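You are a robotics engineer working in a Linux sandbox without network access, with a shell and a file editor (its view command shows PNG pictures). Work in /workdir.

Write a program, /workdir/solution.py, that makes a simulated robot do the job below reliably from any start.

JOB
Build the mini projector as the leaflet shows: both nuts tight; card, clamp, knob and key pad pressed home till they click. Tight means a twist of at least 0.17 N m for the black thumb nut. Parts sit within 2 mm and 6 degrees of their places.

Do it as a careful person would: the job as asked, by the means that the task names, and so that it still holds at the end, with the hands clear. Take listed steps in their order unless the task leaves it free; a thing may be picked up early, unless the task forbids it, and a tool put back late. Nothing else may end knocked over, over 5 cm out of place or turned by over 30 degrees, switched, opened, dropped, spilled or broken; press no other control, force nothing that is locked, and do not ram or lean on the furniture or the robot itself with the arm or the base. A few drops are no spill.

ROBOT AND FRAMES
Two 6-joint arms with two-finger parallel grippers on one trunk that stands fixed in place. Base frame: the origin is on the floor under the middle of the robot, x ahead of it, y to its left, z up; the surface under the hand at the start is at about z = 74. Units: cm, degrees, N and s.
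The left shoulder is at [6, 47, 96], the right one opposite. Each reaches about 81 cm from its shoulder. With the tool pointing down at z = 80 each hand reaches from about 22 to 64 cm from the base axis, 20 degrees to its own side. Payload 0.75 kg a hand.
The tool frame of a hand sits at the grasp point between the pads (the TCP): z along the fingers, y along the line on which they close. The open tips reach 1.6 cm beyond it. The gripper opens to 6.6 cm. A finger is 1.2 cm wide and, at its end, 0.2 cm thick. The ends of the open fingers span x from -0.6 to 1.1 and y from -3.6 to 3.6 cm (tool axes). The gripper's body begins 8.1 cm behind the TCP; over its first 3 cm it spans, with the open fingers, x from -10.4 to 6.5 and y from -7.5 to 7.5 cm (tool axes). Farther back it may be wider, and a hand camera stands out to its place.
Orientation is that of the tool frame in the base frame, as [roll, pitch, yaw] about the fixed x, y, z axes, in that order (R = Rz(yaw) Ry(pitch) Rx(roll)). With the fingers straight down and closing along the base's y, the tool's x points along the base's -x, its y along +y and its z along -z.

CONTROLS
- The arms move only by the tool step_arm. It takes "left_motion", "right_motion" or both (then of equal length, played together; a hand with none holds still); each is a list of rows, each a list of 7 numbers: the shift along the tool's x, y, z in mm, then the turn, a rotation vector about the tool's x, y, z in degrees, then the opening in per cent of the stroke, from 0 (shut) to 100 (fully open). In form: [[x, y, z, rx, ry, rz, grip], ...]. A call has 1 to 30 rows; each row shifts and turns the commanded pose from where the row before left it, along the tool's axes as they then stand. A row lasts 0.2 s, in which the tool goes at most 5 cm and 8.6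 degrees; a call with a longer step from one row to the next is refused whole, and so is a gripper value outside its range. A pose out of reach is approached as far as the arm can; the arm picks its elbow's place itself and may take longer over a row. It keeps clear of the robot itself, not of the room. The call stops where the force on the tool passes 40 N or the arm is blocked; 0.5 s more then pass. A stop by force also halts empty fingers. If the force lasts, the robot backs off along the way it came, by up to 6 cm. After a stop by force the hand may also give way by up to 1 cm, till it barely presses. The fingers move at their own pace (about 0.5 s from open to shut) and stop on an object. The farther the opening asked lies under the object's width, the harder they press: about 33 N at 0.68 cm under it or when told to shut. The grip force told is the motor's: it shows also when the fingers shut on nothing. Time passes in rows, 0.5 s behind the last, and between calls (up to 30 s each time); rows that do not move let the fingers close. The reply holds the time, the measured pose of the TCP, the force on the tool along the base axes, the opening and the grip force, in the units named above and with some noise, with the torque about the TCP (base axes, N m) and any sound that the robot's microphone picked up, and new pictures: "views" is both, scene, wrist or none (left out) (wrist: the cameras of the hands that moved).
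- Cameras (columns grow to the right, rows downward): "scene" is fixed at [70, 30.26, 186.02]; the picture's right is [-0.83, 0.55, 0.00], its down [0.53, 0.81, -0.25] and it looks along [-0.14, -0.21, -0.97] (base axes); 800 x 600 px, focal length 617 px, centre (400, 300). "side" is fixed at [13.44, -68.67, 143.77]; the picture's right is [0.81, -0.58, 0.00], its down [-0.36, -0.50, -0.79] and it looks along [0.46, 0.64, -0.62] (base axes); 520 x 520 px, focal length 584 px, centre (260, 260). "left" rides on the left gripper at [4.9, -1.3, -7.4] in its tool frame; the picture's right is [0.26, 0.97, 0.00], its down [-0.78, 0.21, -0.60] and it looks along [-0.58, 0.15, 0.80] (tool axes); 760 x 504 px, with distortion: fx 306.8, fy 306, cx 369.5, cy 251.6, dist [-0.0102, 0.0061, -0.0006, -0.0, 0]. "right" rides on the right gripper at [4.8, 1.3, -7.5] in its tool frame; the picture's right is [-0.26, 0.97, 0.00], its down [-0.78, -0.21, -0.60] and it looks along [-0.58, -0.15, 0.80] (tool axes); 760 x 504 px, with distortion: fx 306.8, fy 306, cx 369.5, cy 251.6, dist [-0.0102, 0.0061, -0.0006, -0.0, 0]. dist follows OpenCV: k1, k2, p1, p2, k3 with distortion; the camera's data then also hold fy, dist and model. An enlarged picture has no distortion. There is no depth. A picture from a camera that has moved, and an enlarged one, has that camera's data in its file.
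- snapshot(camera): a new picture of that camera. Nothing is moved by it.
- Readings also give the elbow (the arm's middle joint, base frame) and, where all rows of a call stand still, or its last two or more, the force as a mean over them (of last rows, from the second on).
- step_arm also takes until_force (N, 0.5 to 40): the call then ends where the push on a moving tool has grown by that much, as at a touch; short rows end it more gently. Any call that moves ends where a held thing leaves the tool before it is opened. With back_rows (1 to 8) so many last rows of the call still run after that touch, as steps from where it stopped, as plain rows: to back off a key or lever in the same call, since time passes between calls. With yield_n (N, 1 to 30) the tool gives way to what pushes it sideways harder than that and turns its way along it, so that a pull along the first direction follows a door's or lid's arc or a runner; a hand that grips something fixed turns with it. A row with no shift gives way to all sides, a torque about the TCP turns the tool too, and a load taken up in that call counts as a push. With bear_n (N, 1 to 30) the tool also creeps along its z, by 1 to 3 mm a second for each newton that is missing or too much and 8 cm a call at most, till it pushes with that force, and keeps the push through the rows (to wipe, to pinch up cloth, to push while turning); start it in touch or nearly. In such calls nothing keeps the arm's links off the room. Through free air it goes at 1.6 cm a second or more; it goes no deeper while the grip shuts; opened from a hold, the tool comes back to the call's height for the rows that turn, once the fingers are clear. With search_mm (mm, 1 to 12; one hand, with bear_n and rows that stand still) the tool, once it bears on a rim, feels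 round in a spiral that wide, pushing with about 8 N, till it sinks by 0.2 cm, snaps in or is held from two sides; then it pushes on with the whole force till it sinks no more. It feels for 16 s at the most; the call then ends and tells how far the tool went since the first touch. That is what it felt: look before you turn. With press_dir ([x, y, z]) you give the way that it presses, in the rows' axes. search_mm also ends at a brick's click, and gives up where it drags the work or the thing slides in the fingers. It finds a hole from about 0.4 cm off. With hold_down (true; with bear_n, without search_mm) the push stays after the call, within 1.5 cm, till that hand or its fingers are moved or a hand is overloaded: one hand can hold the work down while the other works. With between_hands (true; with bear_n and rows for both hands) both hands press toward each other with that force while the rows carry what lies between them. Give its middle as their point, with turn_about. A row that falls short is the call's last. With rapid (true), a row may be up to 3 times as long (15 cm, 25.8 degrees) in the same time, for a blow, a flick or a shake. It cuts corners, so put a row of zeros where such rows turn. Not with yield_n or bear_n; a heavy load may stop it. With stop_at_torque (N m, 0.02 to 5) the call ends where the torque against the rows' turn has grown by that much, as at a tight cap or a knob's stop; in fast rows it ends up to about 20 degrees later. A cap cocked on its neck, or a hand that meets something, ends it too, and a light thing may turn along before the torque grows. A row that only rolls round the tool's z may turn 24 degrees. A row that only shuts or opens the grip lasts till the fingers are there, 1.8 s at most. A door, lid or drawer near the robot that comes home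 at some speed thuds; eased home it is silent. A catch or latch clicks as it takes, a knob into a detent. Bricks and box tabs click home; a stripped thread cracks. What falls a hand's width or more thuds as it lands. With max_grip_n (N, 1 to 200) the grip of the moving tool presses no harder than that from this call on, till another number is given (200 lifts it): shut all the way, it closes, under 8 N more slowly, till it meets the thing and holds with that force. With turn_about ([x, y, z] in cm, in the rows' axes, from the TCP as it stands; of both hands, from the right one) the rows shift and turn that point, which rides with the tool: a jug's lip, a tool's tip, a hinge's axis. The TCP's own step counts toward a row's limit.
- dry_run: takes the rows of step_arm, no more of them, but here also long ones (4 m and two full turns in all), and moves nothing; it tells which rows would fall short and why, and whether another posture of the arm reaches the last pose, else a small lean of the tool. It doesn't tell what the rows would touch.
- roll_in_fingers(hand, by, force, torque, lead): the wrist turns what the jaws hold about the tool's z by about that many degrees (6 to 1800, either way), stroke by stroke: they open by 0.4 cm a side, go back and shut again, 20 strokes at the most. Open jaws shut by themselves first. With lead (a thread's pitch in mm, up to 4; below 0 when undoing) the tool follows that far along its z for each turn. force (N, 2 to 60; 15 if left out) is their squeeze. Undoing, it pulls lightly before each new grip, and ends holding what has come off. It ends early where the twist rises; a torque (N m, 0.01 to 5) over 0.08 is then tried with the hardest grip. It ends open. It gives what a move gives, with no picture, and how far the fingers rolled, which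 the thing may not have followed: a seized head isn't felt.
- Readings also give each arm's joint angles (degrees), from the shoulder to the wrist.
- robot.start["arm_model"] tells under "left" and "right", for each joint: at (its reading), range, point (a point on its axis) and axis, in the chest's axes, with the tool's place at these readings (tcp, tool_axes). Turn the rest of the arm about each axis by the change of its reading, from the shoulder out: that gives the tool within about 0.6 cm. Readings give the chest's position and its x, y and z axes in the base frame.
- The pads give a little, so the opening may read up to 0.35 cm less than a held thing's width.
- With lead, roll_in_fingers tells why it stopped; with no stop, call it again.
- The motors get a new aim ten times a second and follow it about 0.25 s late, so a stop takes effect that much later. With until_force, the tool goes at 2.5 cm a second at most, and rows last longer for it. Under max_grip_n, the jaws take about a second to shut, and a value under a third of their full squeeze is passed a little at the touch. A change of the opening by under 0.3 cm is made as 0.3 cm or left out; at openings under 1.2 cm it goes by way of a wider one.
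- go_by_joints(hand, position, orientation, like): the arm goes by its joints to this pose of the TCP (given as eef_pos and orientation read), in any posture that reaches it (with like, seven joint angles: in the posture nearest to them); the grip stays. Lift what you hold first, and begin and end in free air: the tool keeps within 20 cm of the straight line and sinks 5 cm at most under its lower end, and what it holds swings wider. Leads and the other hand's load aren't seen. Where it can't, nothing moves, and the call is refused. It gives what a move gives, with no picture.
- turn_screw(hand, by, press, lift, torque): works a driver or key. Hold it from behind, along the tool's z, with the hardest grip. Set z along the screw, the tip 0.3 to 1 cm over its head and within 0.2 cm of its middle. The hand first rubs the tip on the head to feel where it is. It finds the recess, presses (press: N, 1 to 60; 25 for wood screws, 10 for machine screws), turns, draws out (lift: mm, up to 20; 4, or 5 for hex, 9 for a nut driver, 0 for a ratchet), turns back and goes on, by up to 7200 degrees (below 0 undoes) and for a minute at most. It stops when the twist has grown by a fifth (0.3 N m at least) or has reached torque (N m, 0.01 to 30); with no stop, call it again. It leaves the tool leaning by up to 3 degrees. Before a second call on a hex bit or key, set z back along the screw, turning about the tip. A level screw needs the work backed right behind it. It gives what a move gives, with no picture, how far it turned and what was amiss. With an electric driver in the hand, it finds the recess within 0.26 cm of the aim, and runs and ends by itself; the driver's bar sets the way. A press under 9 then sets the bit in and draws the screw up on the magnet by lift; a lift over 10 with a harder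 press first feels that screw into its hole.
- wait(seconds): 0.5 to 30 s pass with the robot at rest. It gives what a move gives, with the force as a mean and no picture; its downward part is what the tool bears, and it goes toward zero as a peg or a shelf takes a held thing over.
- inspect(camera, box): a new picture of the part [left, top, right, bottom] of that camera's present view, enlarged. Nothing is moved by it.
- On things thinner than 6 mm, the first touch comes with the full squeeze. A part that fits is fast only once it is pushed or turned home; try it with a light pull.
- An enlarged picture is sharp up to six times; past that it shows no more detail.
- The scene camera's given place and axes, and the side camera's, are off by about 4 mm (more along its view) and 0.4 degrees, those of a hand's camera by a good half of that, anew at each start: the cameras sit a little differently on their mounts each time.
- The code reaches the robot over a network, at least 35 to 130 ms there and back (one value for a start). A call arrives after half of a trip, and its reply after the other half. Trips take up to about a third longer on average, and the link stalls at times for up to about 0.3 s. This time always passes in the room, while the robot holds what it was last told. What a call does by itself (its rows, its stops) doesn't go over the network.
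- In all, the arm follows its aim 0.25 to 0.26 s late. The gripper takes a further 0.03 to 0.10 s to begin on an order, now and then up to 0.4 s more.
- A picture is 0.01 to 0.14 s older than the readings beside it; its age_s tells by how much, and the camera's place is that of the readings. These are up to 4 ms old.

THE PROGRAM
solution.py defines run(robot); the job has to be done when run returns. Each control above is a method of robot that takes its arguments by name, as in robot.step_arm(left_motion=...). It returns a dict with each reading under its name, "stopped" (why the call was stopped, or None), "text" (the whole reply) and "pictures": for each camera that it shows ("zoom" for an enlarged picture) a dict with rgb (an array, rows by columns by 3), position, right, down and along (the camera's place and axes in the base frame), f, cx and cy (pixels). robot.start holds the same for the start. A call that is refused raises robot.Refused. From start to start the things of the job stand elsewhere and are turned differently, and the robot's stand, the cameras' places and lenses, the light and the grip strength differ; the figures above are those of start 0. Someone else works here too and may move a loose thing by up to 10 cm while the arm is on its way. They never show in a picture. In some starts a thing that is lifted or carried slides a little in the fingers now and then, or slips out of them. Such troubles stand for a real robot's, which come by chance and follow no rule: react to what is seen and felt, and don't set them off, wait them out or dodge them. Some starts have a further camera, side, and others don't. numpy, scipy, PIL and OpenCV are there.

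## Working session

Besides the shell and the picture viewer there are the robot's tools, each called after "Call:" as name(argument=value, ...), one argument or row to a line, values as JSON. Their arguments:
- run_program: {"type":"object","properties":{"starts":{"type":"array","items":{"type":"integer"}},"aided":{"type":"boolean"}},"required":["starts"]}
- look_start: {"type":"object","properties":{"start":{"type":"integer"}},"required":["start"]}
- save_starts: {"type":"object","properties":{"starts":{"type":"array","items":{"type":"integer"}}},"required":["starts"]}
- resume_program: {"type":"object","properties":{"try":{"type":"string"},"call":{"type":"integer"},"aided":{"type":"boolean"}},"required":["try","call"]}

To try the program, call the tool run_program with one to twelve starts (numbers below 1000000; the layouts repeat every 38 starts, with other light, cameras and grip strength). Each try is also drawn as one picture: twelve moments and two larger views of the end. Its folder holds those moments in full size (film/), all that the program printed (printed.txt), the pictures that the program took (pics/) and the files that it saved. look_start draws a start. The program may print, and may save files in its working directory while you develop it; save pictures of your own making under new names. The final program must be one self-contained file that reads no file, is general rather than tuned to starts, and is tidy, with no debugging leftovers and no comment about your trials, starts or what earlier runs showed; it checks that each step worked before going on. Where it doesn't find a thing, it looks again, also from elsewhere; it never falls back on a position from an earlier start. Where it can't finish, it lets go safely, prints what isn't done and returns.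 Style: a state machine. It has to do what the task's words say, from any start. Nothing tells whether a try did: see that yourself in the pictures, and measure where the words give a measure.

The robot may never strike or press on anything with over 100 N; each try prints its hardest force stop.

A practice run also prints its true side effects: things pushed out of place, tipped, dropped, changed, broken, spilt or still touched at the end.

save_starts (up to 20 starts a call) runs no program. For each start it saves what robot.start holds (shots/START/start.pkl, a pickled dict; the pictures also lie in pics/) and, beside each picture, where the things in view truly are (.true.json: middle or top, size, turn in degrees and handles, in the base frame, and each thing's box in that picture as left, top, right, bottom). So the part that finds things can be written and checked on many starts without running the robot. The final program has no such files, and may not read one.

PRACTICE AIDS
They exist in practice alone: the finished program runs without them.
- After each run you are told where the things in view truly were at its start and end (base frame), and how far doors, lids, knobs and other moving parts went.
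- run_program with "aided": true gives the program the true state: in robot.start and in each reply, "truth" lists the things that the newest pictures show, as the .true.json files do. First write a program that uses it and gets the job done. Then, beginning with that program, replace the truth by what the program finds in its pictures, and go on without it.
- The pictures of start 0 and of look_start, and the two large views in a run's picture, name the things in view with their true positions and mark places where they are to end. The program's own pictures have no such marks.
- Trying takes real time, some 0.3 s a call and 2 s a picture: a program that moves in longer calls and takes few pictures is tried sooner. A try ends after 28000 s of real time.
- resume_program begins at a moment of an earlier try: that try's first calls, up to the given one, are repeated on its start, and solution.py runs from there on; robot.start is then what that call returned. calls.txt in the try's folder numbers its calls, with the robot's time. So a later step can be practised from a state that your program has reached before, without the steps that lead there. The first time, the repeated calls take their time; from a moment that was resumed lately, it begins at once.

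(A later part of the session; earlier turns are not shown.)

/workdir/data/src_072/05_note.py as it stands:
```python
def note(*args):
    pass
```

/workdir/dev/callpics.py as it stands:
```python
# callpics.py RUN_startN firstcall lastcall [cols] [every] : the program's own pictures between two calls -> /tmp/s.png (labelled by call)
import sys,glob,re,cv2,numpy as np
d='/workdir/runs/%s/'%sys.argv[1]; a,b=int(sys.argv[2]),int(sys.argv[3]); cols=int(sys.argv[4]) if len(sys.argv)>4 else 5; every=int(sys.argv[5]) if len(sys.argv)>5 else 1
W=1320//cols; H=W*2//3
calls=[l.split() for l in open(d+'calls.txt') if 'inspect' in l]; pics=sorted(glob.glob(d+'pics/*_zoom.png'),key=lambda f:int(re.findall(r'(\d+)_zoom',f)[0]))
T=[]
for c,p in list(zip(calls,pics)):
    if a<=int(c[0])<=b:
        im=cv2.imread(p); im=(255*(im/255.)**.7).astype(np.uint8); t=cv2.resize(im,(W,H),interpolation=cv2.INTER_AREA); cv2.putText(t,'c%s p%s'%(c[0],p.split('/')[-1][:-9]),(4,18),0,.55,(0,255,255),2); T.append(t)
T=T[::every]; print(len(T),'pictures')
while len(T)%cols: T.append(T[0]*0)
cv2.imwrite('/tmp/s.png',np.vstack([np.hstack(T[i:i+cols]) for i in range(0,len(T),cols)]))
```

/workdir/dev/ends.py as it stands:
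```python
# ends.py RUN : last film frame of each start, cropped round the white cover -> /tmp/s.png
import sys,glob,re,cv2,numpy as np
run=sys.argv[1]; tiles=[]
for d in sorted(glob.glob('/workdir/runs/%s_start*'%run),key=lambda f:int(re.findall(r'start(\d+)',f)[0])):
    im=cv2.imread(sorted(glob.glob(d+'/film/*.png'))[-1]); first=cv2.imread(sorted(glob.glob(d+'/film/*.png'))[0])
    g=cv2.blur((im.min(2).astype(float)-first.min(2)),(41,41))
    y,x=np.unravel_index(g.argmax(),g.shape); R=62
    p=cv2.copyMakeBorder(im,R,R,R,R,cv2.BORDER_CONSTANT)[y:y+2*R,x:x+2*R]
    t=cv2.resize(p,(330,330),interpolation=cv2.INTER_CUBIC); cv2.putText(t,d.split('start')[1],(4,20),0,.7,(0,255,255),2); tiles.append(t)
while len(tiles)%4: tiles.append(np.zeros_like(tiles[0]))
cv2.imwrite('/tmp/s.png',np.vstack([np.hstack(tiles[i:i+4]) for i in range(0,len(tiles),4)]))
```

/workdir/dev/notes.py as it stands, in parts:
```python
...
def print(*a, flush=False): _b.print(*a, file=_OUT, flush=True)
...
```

Call:
run_program(
  starts=[173,174,175,176,177,178,179,180,181,182,183,184],
)

```text
start 173: the program ran to its end; ended at 1183 s after 747 calls; force stops 0; side effects: none; picture: runs/073_start173/film.png
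truly, at the start (base frame, cm): projector chassis middle [29.5, 13.7, 77.5], turned -4.0 degrees; finned lamp block middle [37.7, 53.8, 76.2], turned -1.0 degrees; reflector funnel middle [49.2, 41.4, 76.2], turned -142.0 degrees; grooved lens plate middle [36.2, 40.5, 76.8], turned -90.0 degrees; orange heat filter middle [36.2, 32.5, 76.8], turned -90.0 degrees; blue picture panel middle [36.2, 44.5, 76.8], turned -90.0 degrees; grooved lens plate middle [36.3, 28.5, 76.8], turned -90.0 degrees; green framed mirror middle [36.2, 36.5, 76.8], turned -90.0 degrees; cooling fan middle [28.2, 46.4, 76.0], turned 102.0 degrees; green main board middle [47.7, 18.3, 75.0], turned 8.0 degrees; speaker middle [55.8, 46.6, 75.1], turned -88.0 degrees; projector lens middle [30.1, -10.5, 76.5], turned -90.0 degrees; white projector cover middle [47.8, -14.1, 77.4], turned -86.0 degrees; red driver card middle [25.9, 27.1, 75.8], turned -87.0 degrees; yellow lens clamp middle [20.7, -13.4, 74.6], turned 103.0 degrees; black thumb nut middle [50.6, -35.1, 74.6], turned 154.0 degrees
truly, at the end (base frame, cm): projector chassis middle [30.6, 6.4, 77.5], turned -105.0 degrees; finned lamp block middle [35.0, 13.2, 77.0], turned -105.0 degrees; reflector funnel middle [34.2, 10.3, 77.0], turned -105.0 degrees; grooved lens plate middle [33.6, 8.0, 77.0], turned -105.0 degrees; orange heat filter middle [33.2, 6.7, 77.0], turned -106.0 degrees; blue picture panel middle [32.8, 5.4, 77.0], turned -106.0 degrees; grooved lens plate middle [32.5, 4.0, 77.0], turned -106.0 degrees; green framed mirror middle [31.4, 0.2, 77.0], turned -60.0 degrees; cooling fan middle [29.2, 13.6, 76.8], turned -105.0 degrees; green main board middle [28.1, 10.1, 76.3], turned -105.0 degrees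; speaker middle [26.9, 6.1, 75.9], turned -105.0 degrees; projector lens middle [24.6, 2.0, 77.4], turned -106.0 degrees; white projector cover middle [30.6, 6.3, 79.0], turned -106.0 degrees; red driver card middle [29.2, 10.2, 76.8], turned 74.0 degrees; yellow lens clamp middle [27.1, 1.4, 77.2], turned 75.0 degrees; black thumb nut middle [33.2, -2.9, 80.6], turned 154.0 degrees
grasp: the fingers did not close on the lens
the projector is built

start 174: the program ran to its end; ended at 1170 s after 704 calls; force stops 0; side effects: none; picture: runs/073_start174/film.png
truly, at the start (base frame, cm): projector chassis middle [36.8, -0.9, 77.5], turned -102.0 degrees; finned lamp block middle [27.3, 34.0, 76.2], turned -180.0 degrees; reflector funnel middle [37.2, 35.8, 76.2], turned -133.0 degrees; grooved lens plate middle [50.7, 34.6, 76.8], turned -88.0 degrees; orange heat filter middle [51.0, 26.6, 76.8], turned -88.0 degrees; blue picture panel middle [50.6, 38.6, 76.8], turned -88.0 degrees; grooved lens plate middle [51.1, 22.6, 76.8], turned -88.0 degrees; green framed mirror middle [50.8, 30.6, 76.8], turned -88.0 degrees; cooling fan middle [57.9, -5.1, 76.0], turned 179.0 degrees; green main board middle [50.8, 5.2, 75.0], turned -73.0 degrees; speaker middle [59.5, 26.0, 75.1], turned -104.0 degrees; projector lens middle [52.1, -9.5, 75.8], turned -14.0 degrees; white projector cover middle [50.7, -31.5, 77.4], turned -69.0 degrees; red driver card middle [23.3, 8.6, 75.8], turned -81.0 degrees; yellow lens clamp middle [33.8, -28.5, 74.6], turned 173.0 degrees; black thumb nut middle [23.8, -22.0, 74.6], turned 37.0 degrees
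truly, at the end (base frame, cm): projector chassis middle [34.1, -1.8, 77.5], turned -70.0 degrees; finned lamp block middle [33.8, 6.2, 77.0], turned -71.0 degrees; reflector funnel middle [34.8, 3.5, 77.0], turned -70.0 degrees; grooved lens plate middle [35.6, 1.2, 77.0], turned -70.0 degrees; orange heat filter middle [36.0, -0.1, 77.0], turned 110.0 degrees; blue picture panel middle [36.5, -1.4, 77.0], turned 110.0 degrees; grooved lens plate middle [37.0, -2.7, 77.0], turned 110.0 degrees; green framed mirror middle [38.3, -6.5, 77.0], turned 155.0 degrees; cooling fan middle [28.8, 3.3, 76.8], turned -70.0 degrees; green main board middle [29.9, -0.3, 76.3], turned -70.0 degrees; speaker middle [31.3, -4.3, 75.9], turned -70.0 degrees; projector lens middle [31.7, -8.8, 77.4], turned -70.0 degrees; white projector cover middle [34.1, -1.8, 79.0], turned -71.0 degrees; red driver card middle [30.7, 0.5, 76.8], turned -70.0 degrees; yellow lens clamp middle [34.1, -8.0, 77.2], turned -70.0 degrees; black thumb nut middle [41.6, -8.0, 80.6], turned -42.0 degrees
the projector is built

start 175: the program ran to its end; ended at 1251 s after 772 calls; force stops 0; side effects: none; picture: runs/073_start175/film.png
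truly, at the start (base frame, cm): projector chassis middle [27.5, 6.3, 77.5], turned -63.0 degrees; finned lamp block middle [50.7, 21.9, 76.2], turned -33.0 degrees; reflector funnel middle [31.6, 51.8, 76.2], turned 28.0 degrees; grooved lens plate middle [39.5, 39.1, 76.8], turned -88.0 degrees; orange heat filter middle [39.8, 31.1, 76.8], turned -88.0 degrees; blue picture panel middle [39.4, 43.1, 76.8], turned -88.0 degrees; grooved lens plate middle [39.9, 27.1, 76.8], turned -88.0 degrees; green framed mirror middle [39.7, 35.1, 76.8], turned -88.0 degrees; cooling fan middle [56.0, 33.6, 76.0], turned 141.0 degrees; green main board middle [44.3, 5.0, 75.0], turned -97.0 degrees; speaker middle [47.0, 48.1, 75.1], turned 4.0 degrees; projector lens middle [23.0, -25.8, 75.8], turned -167.0 degrees; white projector cover middle [44.5, -27.7, 77.4], turned 176.0 degrees; red driver card middle [22.9, 31.4, 75.8], turned -113.0 degrees; yellow lens clamp middle [20.3, -12.7, 74.6], turned -29.0 degrees; black thumb nut middle [30.8, -23.0, 74.6], turned -40.0 degrees
truly, at the end (base frame, cm): projector chassis middle [30.9, 6.7, 77.5], turned -106.0 degrees; finned lamp block middle [35.3, 13.4, 77.0], turned -106.0 degrees; reflector funnel middle [34.5, 10.5, 77.0], turned -106.0 degrees; grooved lens plate middle [33.9, 8.3, 77.0], turned -106.0 degrees; orange heat filter middle [33.5, 6.9, 77.0], turned -106.0 degrees; blue picture panel middle [33.1, 5.6, 77.0], turned -106.0 degrees; grooved lens plate middle [32.7, 4.2, 77.0], turned -106.0 degrees; green framed mirror middle [31.6, 0.4, 77.0], turned -61.0 degrees; cooling fan middle [29.5, 13.9, 76.8], turned -106.0 degrees; green main board middle [28.4, 10.4, 76.3], turned -106.0 degrees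; speaker middle [27.2, 6.4, 75.9], turned -106.0 degrees; projector lens middle [24.7, 2.4, 77.4], turned -106.0 degrees; white projector cover middle [30.9, 6.7, 79.0], turned -106.0 degrees; red driver card middle [29.5, 10.5, 76.8], turned -107.0 degrees; black thumb nut middle [33.4, -2.7, 80.6], turned -34.0 degrees; black thumb nut middle [28.4, 16.1, 80.6], turned -62.0 degrees
carry: the right arm stopped in row 7 (right hand): the held thing left the tool; the commanded pose is now the measured one
the projector is built

start 176: the program ran to its end; ended at 1341 s after 811 calls; force stops 0; side effects: none; picture: runs/073_start176/film.png
truly, at the start (base frame, cm): projector chassis middle [58.3, 4.6, 77.5], turned -172.0 degrees; finned lamp block middle [34.5, 37.6, 76.2], turned -48.0 degrees; reflector funnel middle [43.3, 46.7, 76.2], turned 144.0 degrees; grooved lens plate middle [62.5, 36.1, 76.8], turned -105.0 degrees; orange heat filter middle [60.5, 28.3, 76.8], turned -105.0 degrees; blue picture panel middle [63.6, 39.9, 76.8], turned -105.0 degrees; grooved lens plate middle [59.5, 24.5, 76.8], turned -105.0 degrees; green framed mirror middle [61.5, 32.2, 76.8], turned -105.0 degrees; cooling fan middle [33.5, 7.4, 76.0], turned -115.0 degrees; green main board middle [49.4, 34.5, 75.0], turned -164.0 degrees; speaker middle [50.3, 53.9, 75.1], turned -106.0 degrees; projector lens middle [36.1, -10.5, 75.8], turned 138.0 degrees; white projector cover middle [59.8, -15.7, 77.4], turned -93.0 degrees; red driver card middle [36.1, 28.9, 75.8], turned -88.0 degrees; yellow lens clamp middle [37.9, 1.3, 74.6], turned -65.0 degrees; black thumb nut middle [35.6, -25.6, 74.6], turned -68.0 degrees
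truly, at the end (base frame, cm): projector chassis middle [36.6, 4.4, 77.5], turned -89.0 degrees; finned lamp block middle [38.8, 12.1, 77.0], turned -89.0 degrees; reflector funnel middle [38.9, 9.1, 77.0], turned -89.0 degrees; grooved lens plate middle [39.0, 6.8, 77.0], turned -89.0 degrees; orange heat filter middle [39.0, 5.4, 77.0], turned 91.0 degrees; blue picture panel middle [39.0, 4.0, 77.0], turned 91.0 degrees; grooved lens plate middle [39.1, 2.6, 77.0], turned -89.0 degrees; green framed mirror middle [39.1, -1.4, 77.0], turned 136.0 degrees; cooling fan middle [33.2, 10.9, 76.8], turned 91.0 degrees; green main board middle [33.1, 7.2, 76.3], turned -89.0 degrees; speaker middle [33.2, 3.0, 75.9], turned 91.0 degrees; projector lens middle [32.0, -1.5, 77.4], turned -87.0 degrees; white projector cover middle [36.5, 4.3, 79.0], turned -89.0 degrees; red driver card middle [34.2, 7.6, 76.8], turned 90.0 degrees; yellow lens clamp middle [34.6, -1.5, 77.2], turned 91.0 degrees; black thumb nut middle [31.4, 12.7, 80.6], turned 37.0 degrees
carry: a pose is out of reach
grasp: the board has moved
approach: the board is not where it was
the projector is built

start 177: the program ran to its end; ended at 1314 s after 824 calls; force stops 0; side effects: none; picture: runs/073_start177/film.png
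truly, at the start (base frame, cm): projector chassis middle [40.0, 10.2, 77.5], turned -72.0 degrees; finned lamp block middle [36.5, 40.4, 76.2], turned -51.0 degrees; reflector funnel middle [48.1, 62.6, 76.2], turned 147.0 degrees; grooved lens plate middle [53.9, 45.7, 76.8], turned -70.0 degrees; orange heat filter middle [56.6, 38.1, 76.8], turned -70.0 degrees; blue picture panel middle [52.5, 49.4, 76.8], turned -70.0 degrees; grooved lens plate middle [58.0, 34.4, 76.8], turned -70.0 degrees; green framed mirror middle [55.3, 41.9, 76.8], turned -70.0 degrees; cooling fan middle [56.4, 22.4, 76.0], turned -102.0 degrees; green main board middle [68.6, 39.9, 75.0], turned 29.0 degrees; speaker middle [54.3, 15.5, 75.1], turned -61.0 degrees; projector lens middle [66.2, 4.0, 75.8], turned -117.0 degrees; white projector cover middle [69.2, -22.8, 77.4], turned 104.0 degrees; red driver card middle [34.0, 25.6, 75.8], turned -111.0 degrees; yellow lens clamp middle [54.0, 8.4, 74.6], turned 46.0 degrees; black thumb nut middle [63.5, 13.1, 74.6], turned -109.0 degrees
truly, at the end (base frame, cm): projector chassis middle [35.9, 11.8, 77.5], turned -93.0 degrees; finned lamp block middle [38.7, 19.4, 77.0], turned -93.0 degrees; reflector funnel middle [38.5, 16.5, 77.0], turned -93.0 degrees; grooved lens plate middle [38.5, 14.1, 77.0], turned -93.0 degrees; orange heat filter middle [38.4, 12.7, 77.0], turned -93.0 degrees; blue picture panel middle [38.3, 11.3, 77.0], turned -93.0 degrees; grooved lens plate middle [38.2, 9.9, 77.0], turned 87.0 degrees; green framed mirror middle [38.1, 5.9, 77.0], turned -48.0 degrees; cooling fan middle [33.0, 18.6, 76.8], turned 87.0 degrees; green main board middle [32.6, 14.9, 76.3], turned -93.0 degrees; speaker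 middle [32.4, 10.7, 75.9], turned -93.0 degrees; projector lens middle [31.0, 6.3, 77.4], turned -93.0 degrees; white projector cover middle [35.9, 11.8, 79.0], turned -93.0 degrees; red driver card middle [33.7, 15.2, 76.8], turned -94.0 degrees; yellow lens clamp middle [33.6, 6.1, 77.2], turned -93.0 degrees; black thumb nut middle [40.5, 3.3, 80.6], turned -62.0 degrees
the projector is built

start 178: the program ran to its end; ended at 1282 s after 776 calls; force stops 0; side effects: none; picture: runs/073_start178/film.png
truly, at the start (base frame, cm): projector chassis middle [43.8, 2.0, 77.5], turned 94.0 degrees; finned lamp block middle [53.0, 33.7, 76.2], turned -37.0 degrees; reflector funnel middle [28.1, -2.6, 76.2], turned -163.0 degrees; grooved lens plate middle [43.2, 42.0, 76.8], turned -86.0 degrees; orange heat filter middle [43.7, 34.0, 76.8], turned -86.0 degrees; blue picture panel middle [43.0, 45.9, 76.8], turned -86.0 degrees; grooved lens plate middle [44.0, 30.0, 76.8], turned -86.0 degrees; green framed mirror middle [43.5, 38.0, 76.8], turned -86.0 degrees; cooling fan middle [26.5, 53.5, 76.0], turned 175.0 degrees; green main board middle [21.0, 36.5, 75.0], turned -34.0 degrees; speaker middle [48.6, 18.8, 75.1], turned -53.0 degrees; projector lens middle [21.0, 14.1, 75.8], turned -7.0 degrees; white projector cover middle [45.9, -21.2, 77.4], turned -82.0 degrees; red driver card middle [32.9, 17.6, 75.8], turned -125.0 degrees; yellow lens clamp middle [26.5, 5.5, 74.6], turned -117.0 degrees; black thumb nut middle [32.9, -20.2, 74.6], turned -99.0 degrees
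truly, at the end (base frame, cm): projector chassis middle [36.9, 8.0, 77.5], turned -120.0 degrees; finned lamp block middle [42.8, 13.6, 77.0], turned -120.0 degrees; reflector funnel middle [41.4, 11.0, 77.0], turned -120.0 degrees; grooved lens plate middle [40.2, 8.9, 77.0], turned -120.0 degrees; orange heat filter middle [39.5, 7.7, 77.0], turned 60.0 degrees; blue picture panel middle [38.9, 6.5, 77.0], turned 60.0 degrees; grooved lens plate middle [38.1, 5.3, 77.0], turned 60.0 degrees; green framed mirror middle [36.2, 1.8, 77.0], turned -75.0 degrees; cooling fan middle [37.3, 15.4, 76.8], turned 61.0 degrees; green main board middle [35.3, 12.3, 76.3], turned -120.0 degrees; speaker middle [33.3, 8.6, 75.9], turned 60.0 degrees; projector lens middle [30.0, 5.4, 77.4], turned -120.0 degrees; white projector cover middle [36.9, 8.1, 79.0], turned -120.0 degrees; red driver card middle [36.5, 12.1, 76.8], turned -120.0 degrees; yellow lens clamp middle [32.2, 4.0, 77.2], turned -120.0 degrees; black thumb nut middle [37.1, -1.7, 80.6], turned -172.0 degrees
grasp: the fingers do not get down to the chassis
grasp: the fingers do not get down to the chassis
grasp: the lens has moved
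approach: the lens is not where it was
the projector is built

start 179: the program ran to its end; ended at 1337 s after 779 calls; force stops 0; side effects: none; picture: runs/073_start179/film.png
truly, at the start (base frame, cm): projector chassis middle [26.1, 10.9, 77.5], turned -106.0 degrees; finned lamp block middle [47.3, 8.8, 76.2], turned -169.0 degrees; reflector funnel middle [53.3, 24.4, 76.2], turned -179.0 degrees; grooved lens plate middle [42.2, 38.9, 76.8], turned -88.0 degrees; orange heat filter middle [42.5, 30.9, 76.8], turned -88.0 degrees; blue picture panel middle [42.1, 42.9, 76.8], turned -88.0 degrees; grooved lens plate middle [42.6, 26.9, 76.8], turned -88.0 degrees; green framed mirror middle [42.3, 34.9, 76.8], turned -88.0 degrees; cooling fan middle [35.1, 52.8, 76.0], turned -132.0 degrees; green main board middle [41.0, -4.4, 75.0], turned 74.0 degrees; speaker middle [24.3, 29.4, 75.1], turned 76.0 degrees; projector lens middle [32.7, -16.0, 75.8], turned 77.0 degrees; white projector cover middle [40.6, -29.8, 77.4], turned 90.0 degrees; red driver card middle [31.0, 32.4, 75.8], turned -117.0 degrees; yellow lens clamp middle [39.8, 13.7, 74.6], turned 152.0 degrees; black thumb nut middle [18.5, -25.3, 74.6], turned 138.0 degrees
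truly, at the end (base frame, cm): projector chassis middle [33.7, 1.5, 77.5], turned 9.0 degrees; finned lamp block middle [25.7, 2.8, 77.0], turned 8.0 degrees; reflector funnel middle [28.6, 3.2, 77.0], turned 8.0 degrees; grooved lens plate middle [30.9, 3.5, 77.0], turned 9.0 degrees; orange heat filter middle [32.4, 3.7, 77.0], turned 9.0 degrees; blue picture panel middle [33.7, 3.9, 77.0], turned 9.0 degrees; grooved lens plate middle [35.1, 4.2, 77.0], turned 9.0 degrees; green framed mirror middle [39.0, 4.8, 77.0], turned 53.0 degrees; cooling fan middle [27.6, -2.7, 76.8], turned 8.0 degrees; green main board middle [31.3, -2.3, 76.3], turned 9.0 degrees; speaker middle [35.5, -1.7, 75.9], turned -172.0 degrees; projector lens middle [40.1, -2.2, 77.4], turned 7.0 degrees; white projector cover middle [33.7, 1.5, 79.0], turned 8.0 degrees; red driver card middle [30.8, -1.3, 76.8], turned -173.0 degrees; yellow lens clamp middle [39.7, 0.3, 77.2], turned 8.0 degrees; black thumb nut middle [26.1, -4.7, 80.6], turned 108.0 degrees
grasp: the nut has moved
grasp: the nut has moved
the projector is built

start 180: the program ran to its end; ended at 1281 s after 776 calls; force stops 0; side effects: none; picture: runs/073_start180/film.png
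truly, at the start (base frame, cm): projector chassis middle [39.8, -1.2, 77.5], turned -96.0 degrees; finned lamp block middle [51.4, 15.0, 76.2], turned -103.0 degrees; reflector funnel middle [27.2, 2.2, 76.2], turned 19.0 degrees; grooved lens plate middle [46.0, 41.2, 76.8], turned -81.0 degrees; orange heat filter middle [47.3, 33.3, 76.8], turned -81.0 degrees; blue picture panel middle [45.4, 45.2, 76.8], turned -81.0 degrees; grooved lens plate middle [47.9, 29.4, 76.8], turned -81.0 degrees; green framed mirror middle [46.6, 37.3, 76.8], turned -81.0 degrees; cooling fan middle [56.8, 25.8, 76.0], turned -180.0 degrees; green main board middle [25.2, 32.2, 75.0], turned -10.0 degrees; speaker middle [39.4, 17.5, 75.1], turned -91.0 degrees; projector lens middle [56.9, 2.6, 75.8], turned 89.0 degrees; white projector cover middle [57.1, -23.8, 77.4], turned -87.0 degrees; red driver card middle [25.6, 15.5, 75.8], turned -93.0 degrees; yellow lens clamp middle [23.3, -6.7, 74.6], turned 151.0 degrees; black thumb nut middle [28.9, -28.9, 74.6], turned 86.0 degrees
truly, at the end (base frame, cm): projector chassis middle [30.5, 3.4, 77.5], turned -155.0 degrees; finned lamp block middle [38.5, 4.4, 77.0], turned -155.0 degrees; reflector funnel middle [35.8, 3.2, 77.0], turned -156.0 degrees; grooved lens plate middle [33.7, 2.2, 77.0], turned -156.0 degrees; orange heat filter middle [32.4, 1.7, 77.0], turned -156.0 degrees; blue picture panel middle [31.2, 1.0, 77.0], turned -155.0 degrees; grooved lens plate middle [29.9, 0.5, 77.0], turned -156.0 degrees; green framed mirror middle [26.3, -1.2, 77.0], turned -110.0 degrees; cooling fan middle [35.2, 9.1, 76.8], turned -155.0 degrees; green main board middle [31.7, 7.8, 76.3], turned -155.0 degrees; speaker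 middle [27.9, 6.1, 75.9], turned -156.0 degrees; projector lens middle [23.3, 5.2, 77.4], turned -155.0 degrees; white projector cover middle [30.5, 3.4, 79.0], turned -155.0 degrees; red driver card middle [32.5, 7.0, 76.8], turned 24.0 degrees; yellow lens clamp middle [24.4, 2.9, 77.2], turned -155.0 degrees; black thumb nut middle [36.1, 11.4, 80.6], turned -58.0 degrees
grasp: the nut has moved
approach: the nut is not where it was
the projector is built

start 181: the program ran to its end; ended at 1191 s after 756 calls; force stops 0; side effects: none; picture: runs/073_start181/film.png
truly, at the start (base frame, cm): projector chassis middle [49.5, -3.9, 77.5], turned -156.0 degrees; finned lamp block middle [35.1, 25.2, 76.2], turned -156.0 degrees; reflector funnel middle [41.1, 30.4, 76.2], turned 6.0 degrees; grooved lens plate middle [53.0, 26.6, 76.8], turned -104.0 degrees; orange heat filter middle [51.1, 18.8, 76.8], turned -104.0 degrees; blue picture panel middle [54.0, 30.5, 76.8], turned -104.0 degrees; grooved lens plate middle [50.1, 15.0, 76.8], turned -104.0 degrees; green framed mirror middle [52.1, 22.7, 76.8], turned -104.0 degrees; cooling fan middle [42.4, 41.4, 76.0], turned 4.0 degrees; green main board middle [25.7, 5.3, 75.0], turned -69.0 degrees; speaker middle [33.8, -0.7, 75.1], turned 80.0 degrees; projector lens middle [34.8, -44.8, 75.8], turned -68.0 degrees; white projector cover middle [48.0, -32.4, 77.4], turned -89.0 degrees; red driver card middle [33.4, 16.7, 75.8], turned -91.0 degrees; yellow lens clamp middle [22.3, -19.7, 76.4], turned -83.0 degrees; black thumb nut middle [33.7, -33.3, 74.6], turned -62.0 degrees
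truly, at the end (base frame, cm): projector chassis middle [33.1, -2.8, 77.5], turned -60.0 degrees; finned lamp block middle [31.4, 5.0, 77.0], turned -60.0 degrees; reflector funnel middle [32.8, 2.5, 77.0], turned -60.0 degrees; grooved lens plate middle [34.0, 0.4, 77.0], turned -60.0 degrees; orange heat filter middle [34.7, -0.8, 77.0], turned 120.0 degrees; blue picture panel middle [35.4, -2.0, 77.0], turned 120.0 degrees; grooved lens plate middle [36.1, -3.2, 77.0], turned -60.0 degrees; green framed mirror middle [38.1, -6.7, 77.0], turned 165.0 degrees; cooling fan middle [27.0, 1.2, 76.8], turned -60.0 degrees; green main board middle [28.7, -2.1, 76.3], turned -59.0 degrees; speaker middle [30.8, -5.7, 75.9], turned -60.0 degrees; projector lens middle [32.0, -10.2, 77.4], turned -60.0 degrees; white projector cover middle [33.1, -2.8, 79.0], turned -60.0 degrees; red driver card middle [29.4, -1.2, 76.8], turned -60.0 degrees; yellow lens clamp middle [34.2, -8.9, 77.2], turned -59.0 degrees; black thumb nut middle [41.6, -7.5, 80.6], turned -24.0 degrees
the projector is built

start 182: the program ran to its end; ended at 1310 s after 779 calls; force stops 0; side effects: none; picture: runs/073_start182/film.png
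truly, at the start (base frame, cm): projector chassis middle [43.4, -0.3, 77.5], turned -92.0 degrees; finned lamp block middle [52.4, 14.0, 76.2], turned 89.0 degrees; reflector funnel middle [31.1, -0.3, 76.2], turned 137.0 degrees; grooved lens plate middle [50.5, 35.2, 76.8], turned -79.0 degrees; orange heat filter middle [52.0, 27.3, 76.8], turned -79.0 degrees; blue picture panel middle [49.8, 39.1, 76.8], turned -79.0 degrees; grooved lens plate middle [52.7, 23.4, 76.8], turned -79.0 degrees; green framed mirror middle [51.3, 31.3, 76.8], turned -79.0 degrees; cooling fan middle [61.5, 7.1, 76.0], turned 50.0 degrees; green main board middle [62.0, 26.0, 75.0], turned -70.0 degrees; speaker middle [67.9, 34.8, 75.1], turned 151.0 degrees; projector lens middle [57.3, -4.7, 75.8], turned -85.0 degrees; white projector cover middle [54.9, -23.4, 77.4], turned -95.0 degrees; red driver card middle [32.3, 15.7, 75.8], turned -52.0 degrees; yellow lens clamp middle [55.4, 4.5, 74.6], turned 40.0 degrees; black thumb nut middle [37.8, -25.6, 74.6], turned 148.0 degrees
truly, at the end (base frame, cm): projector chassis middle [36.1, 2.5, 77.5], turned 4.0 degrees; finned lamp block middle [28.2, 4.4, 77.0], turned 5.0 degrees; reflector funnel middle [31.2, 4.6, 77.0], turned 5.0 degrees; grooved lens plate middle [33.5, 4.8, 77.0], turned 4.0 degrees; orange heat filter middle [34.9, 4.9, 77.0], turned 4.0 degrees; blue picture panel middle [36.3, 5.0, 77.0], turned 4.0 degrees; grooved lens plate middle [37.7, 5.0, 77.0], turned -176.0 degrees; green framed mirror middle [41.7, 5.3, 77.0], turned 49.0 degrees; cooling fan middle [29.7, -1.2, 76.8], turned 4.0 degrees; green main board middle [33.4, -1.1, 76.3], turned 4.0 degrees; speaker middle [37.6, -0.9, 75.9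], turned -176.0 degrees; projector lens middle [42.2, -1.7, 77.4], turned 3.0 degrees; white projector cover middle [36.1, 2.5, 79.0], turned 4.0 degrees; red driver card middle [32.9, -0.1, 76.8], turned 3.0 degrees; yellow lens clamp middle [42.0, 0.8, 77.2], turned -176.0 degrees; black thumb nut middle [44.0, 8.1, 80.6], turned -113.0 degrees
the projector is built

start 183: the program ran to its end; ended at 1245 s after 734 calls; force stops 0; side effects: none; picture: runs/073_start183/film.png
truly, at the start (base frame, cm): projector chassis middle [36.0, 14.3, 77.5], turned 175.0 degrees; finned lamp block middle [30.5, 44.3, 76.2], turned 50.0 degrees; reflector funnel middle [63.9, 41.7, 76.2], turned -163.0 degrees; grooved lens plate middle [47.5, 44.3, 76.8], turned -88.0 degrees; orange heat filter middle [47.8, 36.3, 76.8], turned -88.0 degrees; blue picture panel middle [47.4, 48.3, 76.8], turned -88.0 degrees; grooved lens plate middle [48.0, 32.3, 76.8], turned -88.0 degrees; green framed mirror middle [47.7, 40.3, 76.8], turned -88.0 degrees; cooling fan middle [23.9, 35.2, 76.0], turned -119.0 degrees; green main board middle [59.7, 52.0, 75.0], turned -6.0 degrees; speaker middle [51.5, 19.8, 75.1], turned 14.0 degrees; projector lens middle [53.7, -2.5, 75.8], turned 165.0 degrees; white projector cover middle [62.0, -22.2, 77.4], turned -105.0 degrees; red driver card middle [26.7, 28.0, 75.8], turned -94.0 degrees; yellow lens clamp middle [36.0, -34.5, 74.6], turned -76.0 degrees; black thumb nut middle [42.9, -20.8, 74.6], turned 42.0 degrees
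truly, at the end (base frame, cm): projector chassis middle [31.6, 7.2, 77.5], turned -166.0 degrees; finned lamp block middle [39.7, 6.8, 77.0], turned -166.0 degrees; reflector funnel middle [36.8, 6.1, 77.0], turned -166.0 degrees; grooved lens plate middle [34.5, 5.5, 77.0], turned -166.0 degrees; orange heat filter middle [33.2, 5.2, 77.0], turned -166.0 degrees; blue picture panel middle [31.8, 4.8, 77.0], turned -166.0 degrees; grooved lens plate middle [30.5, 4.5, 77.0], turned -166.0 degrees; green framed mirror middle [26.6, 3.4, 77.0], turned -121.0 degrees; cooling fan middle [37.2, 12.1, 76.8], turned -166.0 degrees; green main board middle [33.6, 11.4, 76.3], turned -166.0 degrees; speaker middle [29.5, 10.3, 75.9], turned -166.0 degrees; projector lens middle [24.9, 10.3, 77.4], turned -165.0 degrees; white projector cover middle [31.7, 7.2, 79.0], turned -166.0 degrees; yellow lens clamp middle [25.5, 7.8, 77.2], turned -166.0 degrees; black thumb nut middle [24.8, 0.3, 80.6], turned -59.0 degrees; black thumb nut middle [38.5, 14.2, 80.6], turned 15.0 degrees
carry: the left arm stopped in row 29 (left hand): the held thing left the tool; the commanded pose is now the measured one
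the projector is built

start 184: the program ran to its end; ended at 1201 s after 731 calls; force stops 0; side effects: none; picture: runs/073_start184/film.png
truly, at the start (base frame, cm): projector chassis middle [46.0, 14.6, 77.5], turned -91.0 degrees; finned lamp block middle [39.5, 51.3, 76.2], turned 25.0 degrees; reflector funnel middle [30.1, 43.5, 76.2], turned -108.0 degrees; grooved lens plate middle [52.0, 47.6, 76.8], turned -88.0 degrees; orange heat filter middle [52.2, 39.6, 76.8], turned -88.0 degrees; blue picture panel middle [51.8, 51.6, 76.8], turned -88.0 degrees; grooved lens plate middle [52.3, 35.6, 76.8], turned -88.0 degrees; green framed mirror middle [52.1, 43.6, 76.8], turned -88.0 degrees; cooling fan middle [62.1, 19.9, 76.0], turned 122.0 degrees; green main board middle [43.3, 36.8, 75.0], turned 121.0 degrees; speaker middle [48.6, 61.4, 75.1], turned 25.0 degrees; projector lens middle [32.0, 18.1, 75.8], turned -149.0 degrees; white projector cover middle [65.4, -20.8, 77.4], turned 80.0 degrees; red driver card middle [33.9, 28.8, 75.8], turned -88.0 degrees; yellow lens clamp middle [38.1, -19.6, 74.6], turned 44.0 degrees; black thumb nut middle [55.7, 8.4, 74.6], turned 124.0 degrees
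truly, at the end (base frame, cm): projector chassis middle [35.2, 7.4, 77.5], turned -162.0 degrees; finned lamp block middle [43.3, 7.5, 77.0], turned -161.0 degrees; reflector funnel middle [40.5, 6.6, 77.0], turned -162.0 degrees; grooved lens plate middle [38.3, 5.9, 77.0], turned -162.0 degrees; orange heat filter middle [36.9, 5.4, 77.0], turned -162.0 degrees; blue picture panel middle [35.6, 5.0, 77.0], turned -162.0 degrees; grooved lens plate middle [34.3, 4.5, 77.0], turned -162.0 degrees; green framed mirror middle [30.5, 3.3, 77.0], turned -117.0 degrees; cooling fan middle [40.5, 12.6, 76.8], turned -162.0 degrees; green main board middle [36.9, 11.6, 76.3], turned -162.0 degrees; speaker middle [32.9, 10.3, 75.9], turned -161.0 degrees; projector lens middle [28.3, 10.0, 77.4], turned -162.0 degrees; white projector cover middle [35.2, 7.3, 79.0], turned -162.0 degrees; red driver card middle [37.6, 10.7, 76.8], turned -162.0 degrees; yellow lens clamp middle [29.1, 7.5, 77.2], turned 19.0 degrees; black thumb nut middle [41.6, 14.8, 80.6], turned 6.0 degrees
the projector is built
```

```bash
cd /workdir && export OMP_NUM_THREADS=1 OPENBLAS_NUM_THREADS=1 && sed -i 's/R=62/R=85/' dev/ends.py && python dev/ends.py 073 && cp /tmp/s.png /tmp/ends073.png && python dev/callpics.py 073_start175 400 545 6 2 && cp /tmp/s.png /tmp/c175.png && python dev/callpics.py 073_start183 200 470 6 4 && cp /tmp/s.png /tmp/c183.png
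```

```text
18 pictures
21 pictures
```

View /tmp/ends073.png

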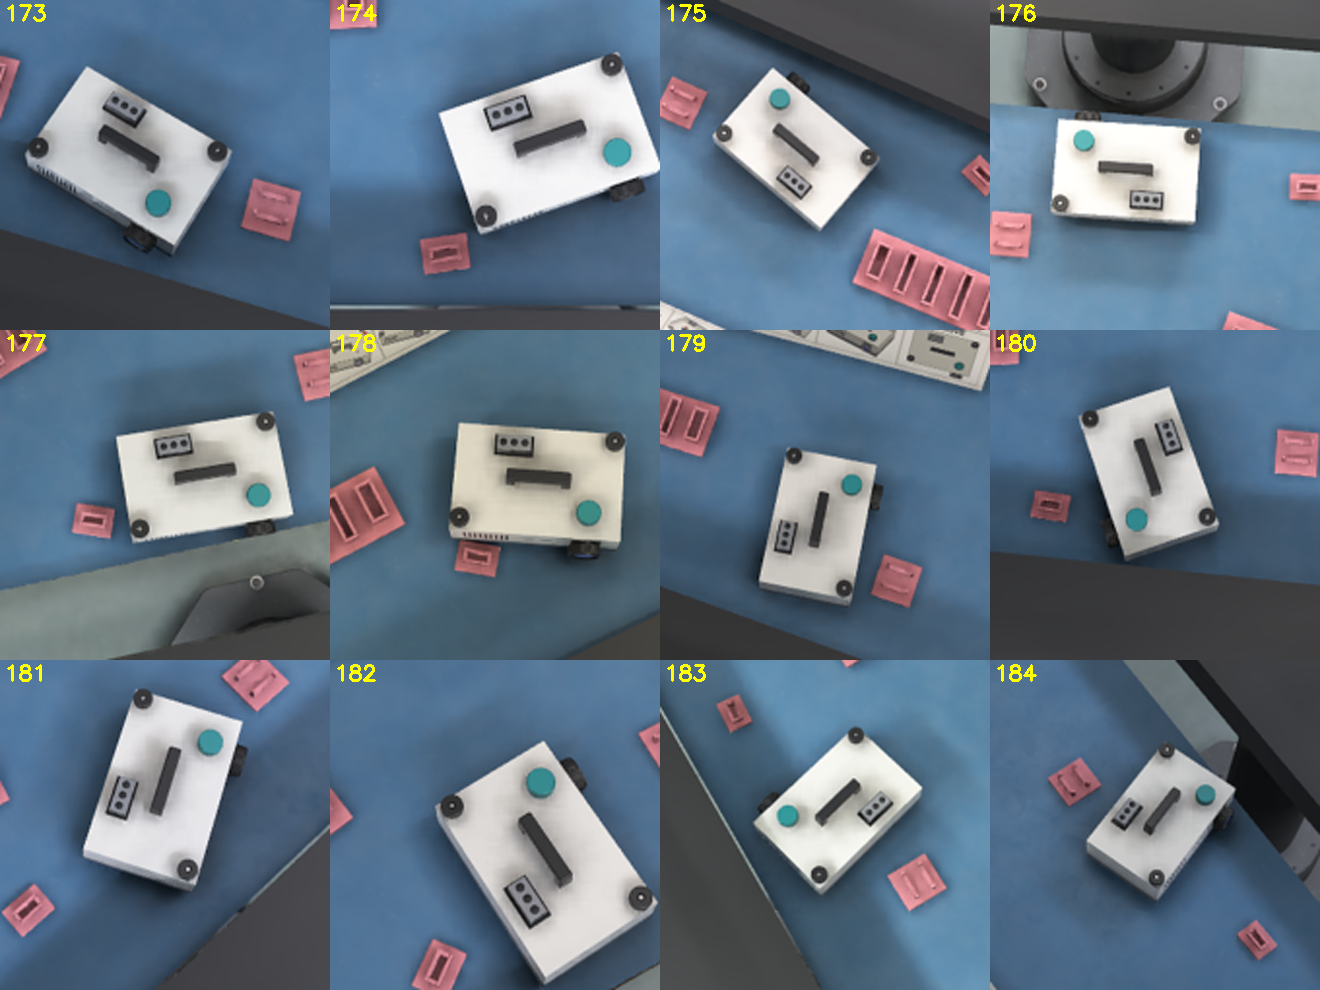

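View /tmp/c175.png

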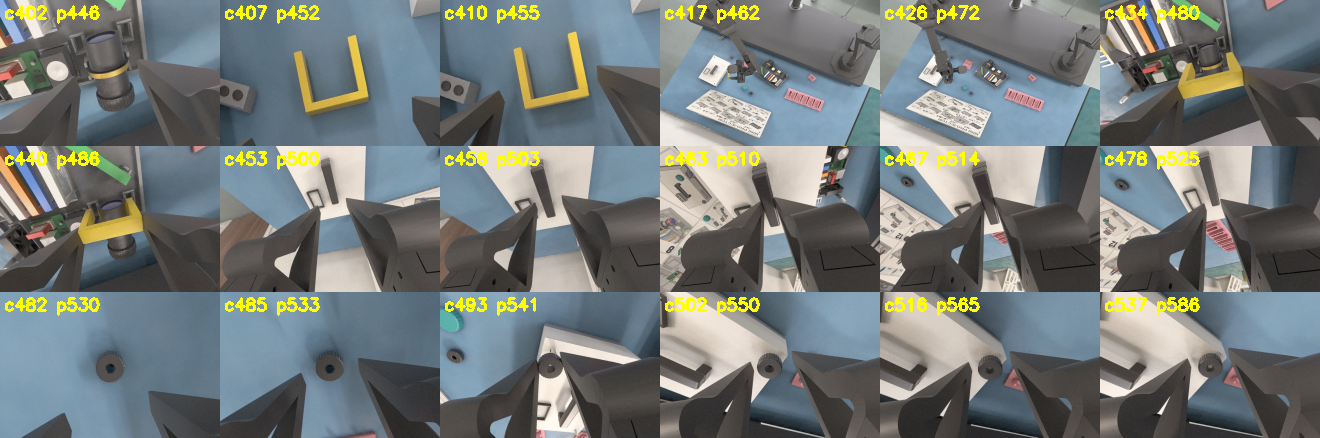

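View /tmp/c183.png

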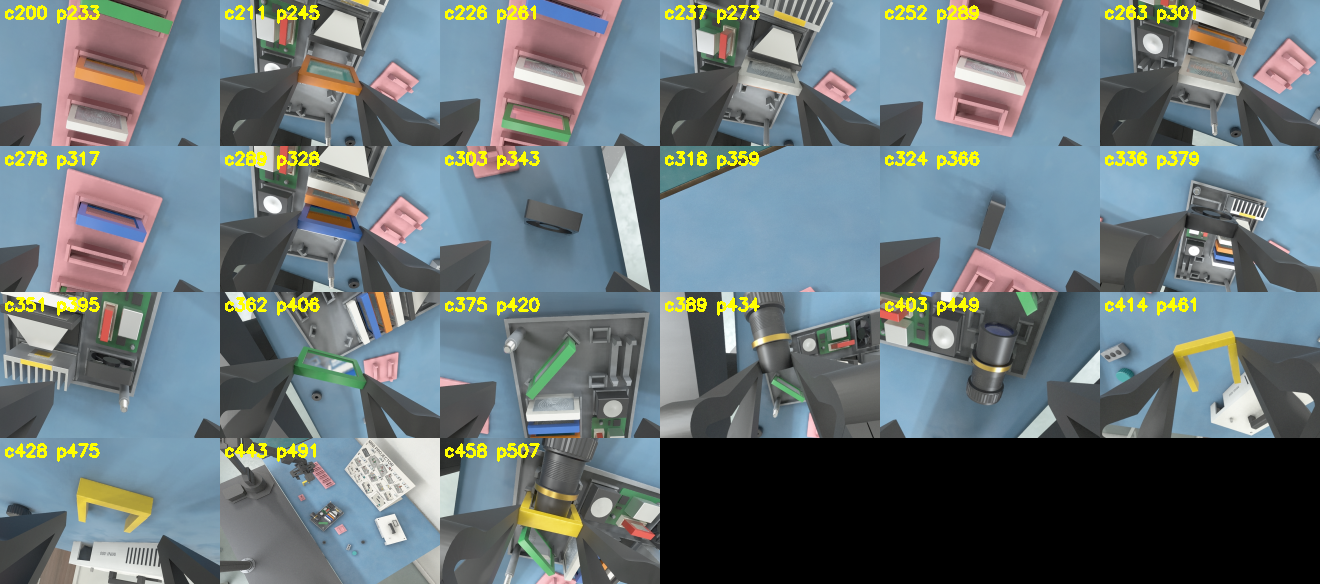

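```bash
cd /workdir && export OMP_NUM_THREADS=1 && python - <<'EOF'
import glob,re,cv2,json,numpy as np
d='runs/073_start175/'
calls=[l.split() for l in open(d+'calls.txt') if 'inspect' in l]; pics=sorted(glob.glob(d+'pics/*_zoom.png'),key=lambda f:int(re.findall(r'(\d+)_zoom',f)[0]))
T=[]
for c,p in zip(calls,pics):
    if 441<=int(c[0])<=466:
        im=cv2.imread(p); im=(255*(im/255.)**.7).astype(np.uint8); h,w=im.shape[:2]; print(c[0],p,w,h)
        if abs(w/h-4/3)<.02: im=im[int(h*.38):int(h*.62),int(w*.40):int(w*.64)]
        t=cv2.resize(im,(440,310),interpolation=cv2.INTER_CUBIC); cv2.putText(t,'c'+c[0],(4,18),0,.6,(0,255,255),2); T.append(t)
while len(T)%3: T.append(T[0]*0)
cv2.imwrite('/tmp/s.png',np.vstack([np.hstack(T[i:i+3]) for i in range(0,len(T),3)]))
EOF
cmp solution.py data/solution_072.py && cmp solution.py runs/073_start184/solution.py && echo "solution.py is the tried final file"; grep -c "note(\|DEV_" solution.py; cat runs/07[23]_start*/printed.txt | sed 's/ in row [0-9]*.*held thing/ held thing/' | sort | uniq -c | sort -rn | cut -c1-110
```

```text
445 runs/073_start175/pics/491_zoom.png 760 505
453 runs/073_start175/pics/500_zoom.png 760 505
454 runs/073_start175/pics/501_zoom.png 800 600
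456 runs/073_start175/pics/503_zoom.png 760 505
461 runs/073_start175/pics/508_zoom.png 760 505
463 runs/073_start175/pics/510_zoom.png 760 505
464 runs/073_start175/pics/511_zoom.png 800 600
solution.py is the tried final file
0
     24 the projector is built
      3 grasp: the nut has moved
      3 carry: the left arm stopped held thing left the tool; the commanded pose is now the measured one
      2 verify: the blue plate does not sit in its place
      2 screw: the nut is not tight yet
      2 grasp: the lens has moved
      2 grasp: the fingers do not get down to the chassis
      2 grasp: the clamp has moved
      2 grasp: the board has moved
      2 carry: the right arm stopped held thing left the tool; the commanded pose is now the measured one
      2 approach: the lens is not where it was
      2 approach: the clamp is not where it was
      2 approach: the board is not where it was
      1 verify: the cover does not sit in its place
      1 release: the left arm fell short of its reach
      1 press: the left arm fell short of its reach
      1 lift: the right arm stopped held thing left the tool; the commanded pose is now the measured one
      1 insert: the lens has turned in the fingers
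      1 insert: the blue plate has turned in the fingers
      1 grasp: the fingers did not close on the lens
      1 carry: a pose is out of reach
      1 approach: the nut is not where it was
      1 approach: the cover is not where it was
      1 approach: the chassis has been moved
```

View /tmp/s.png

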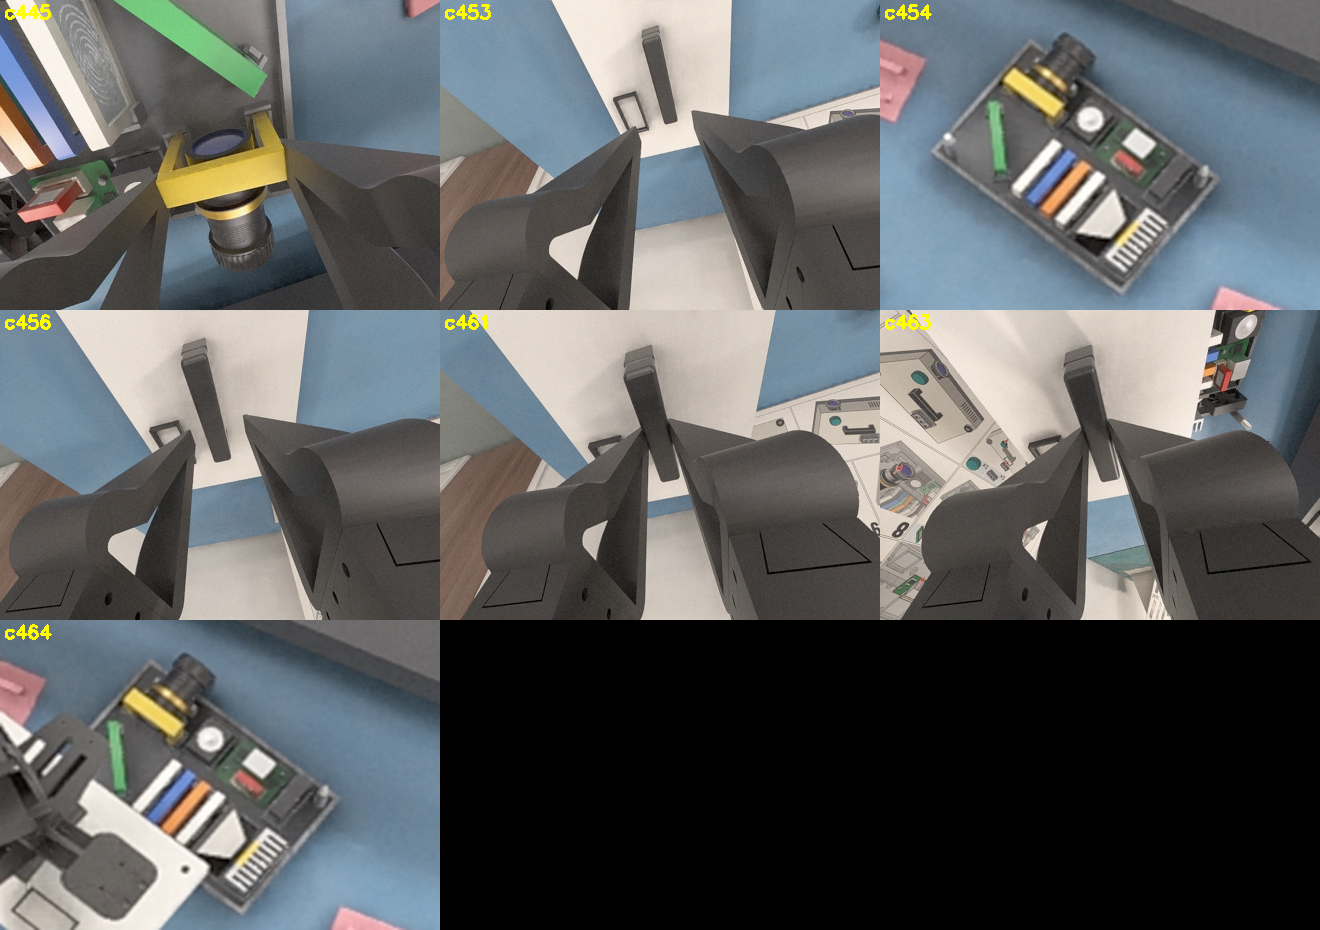

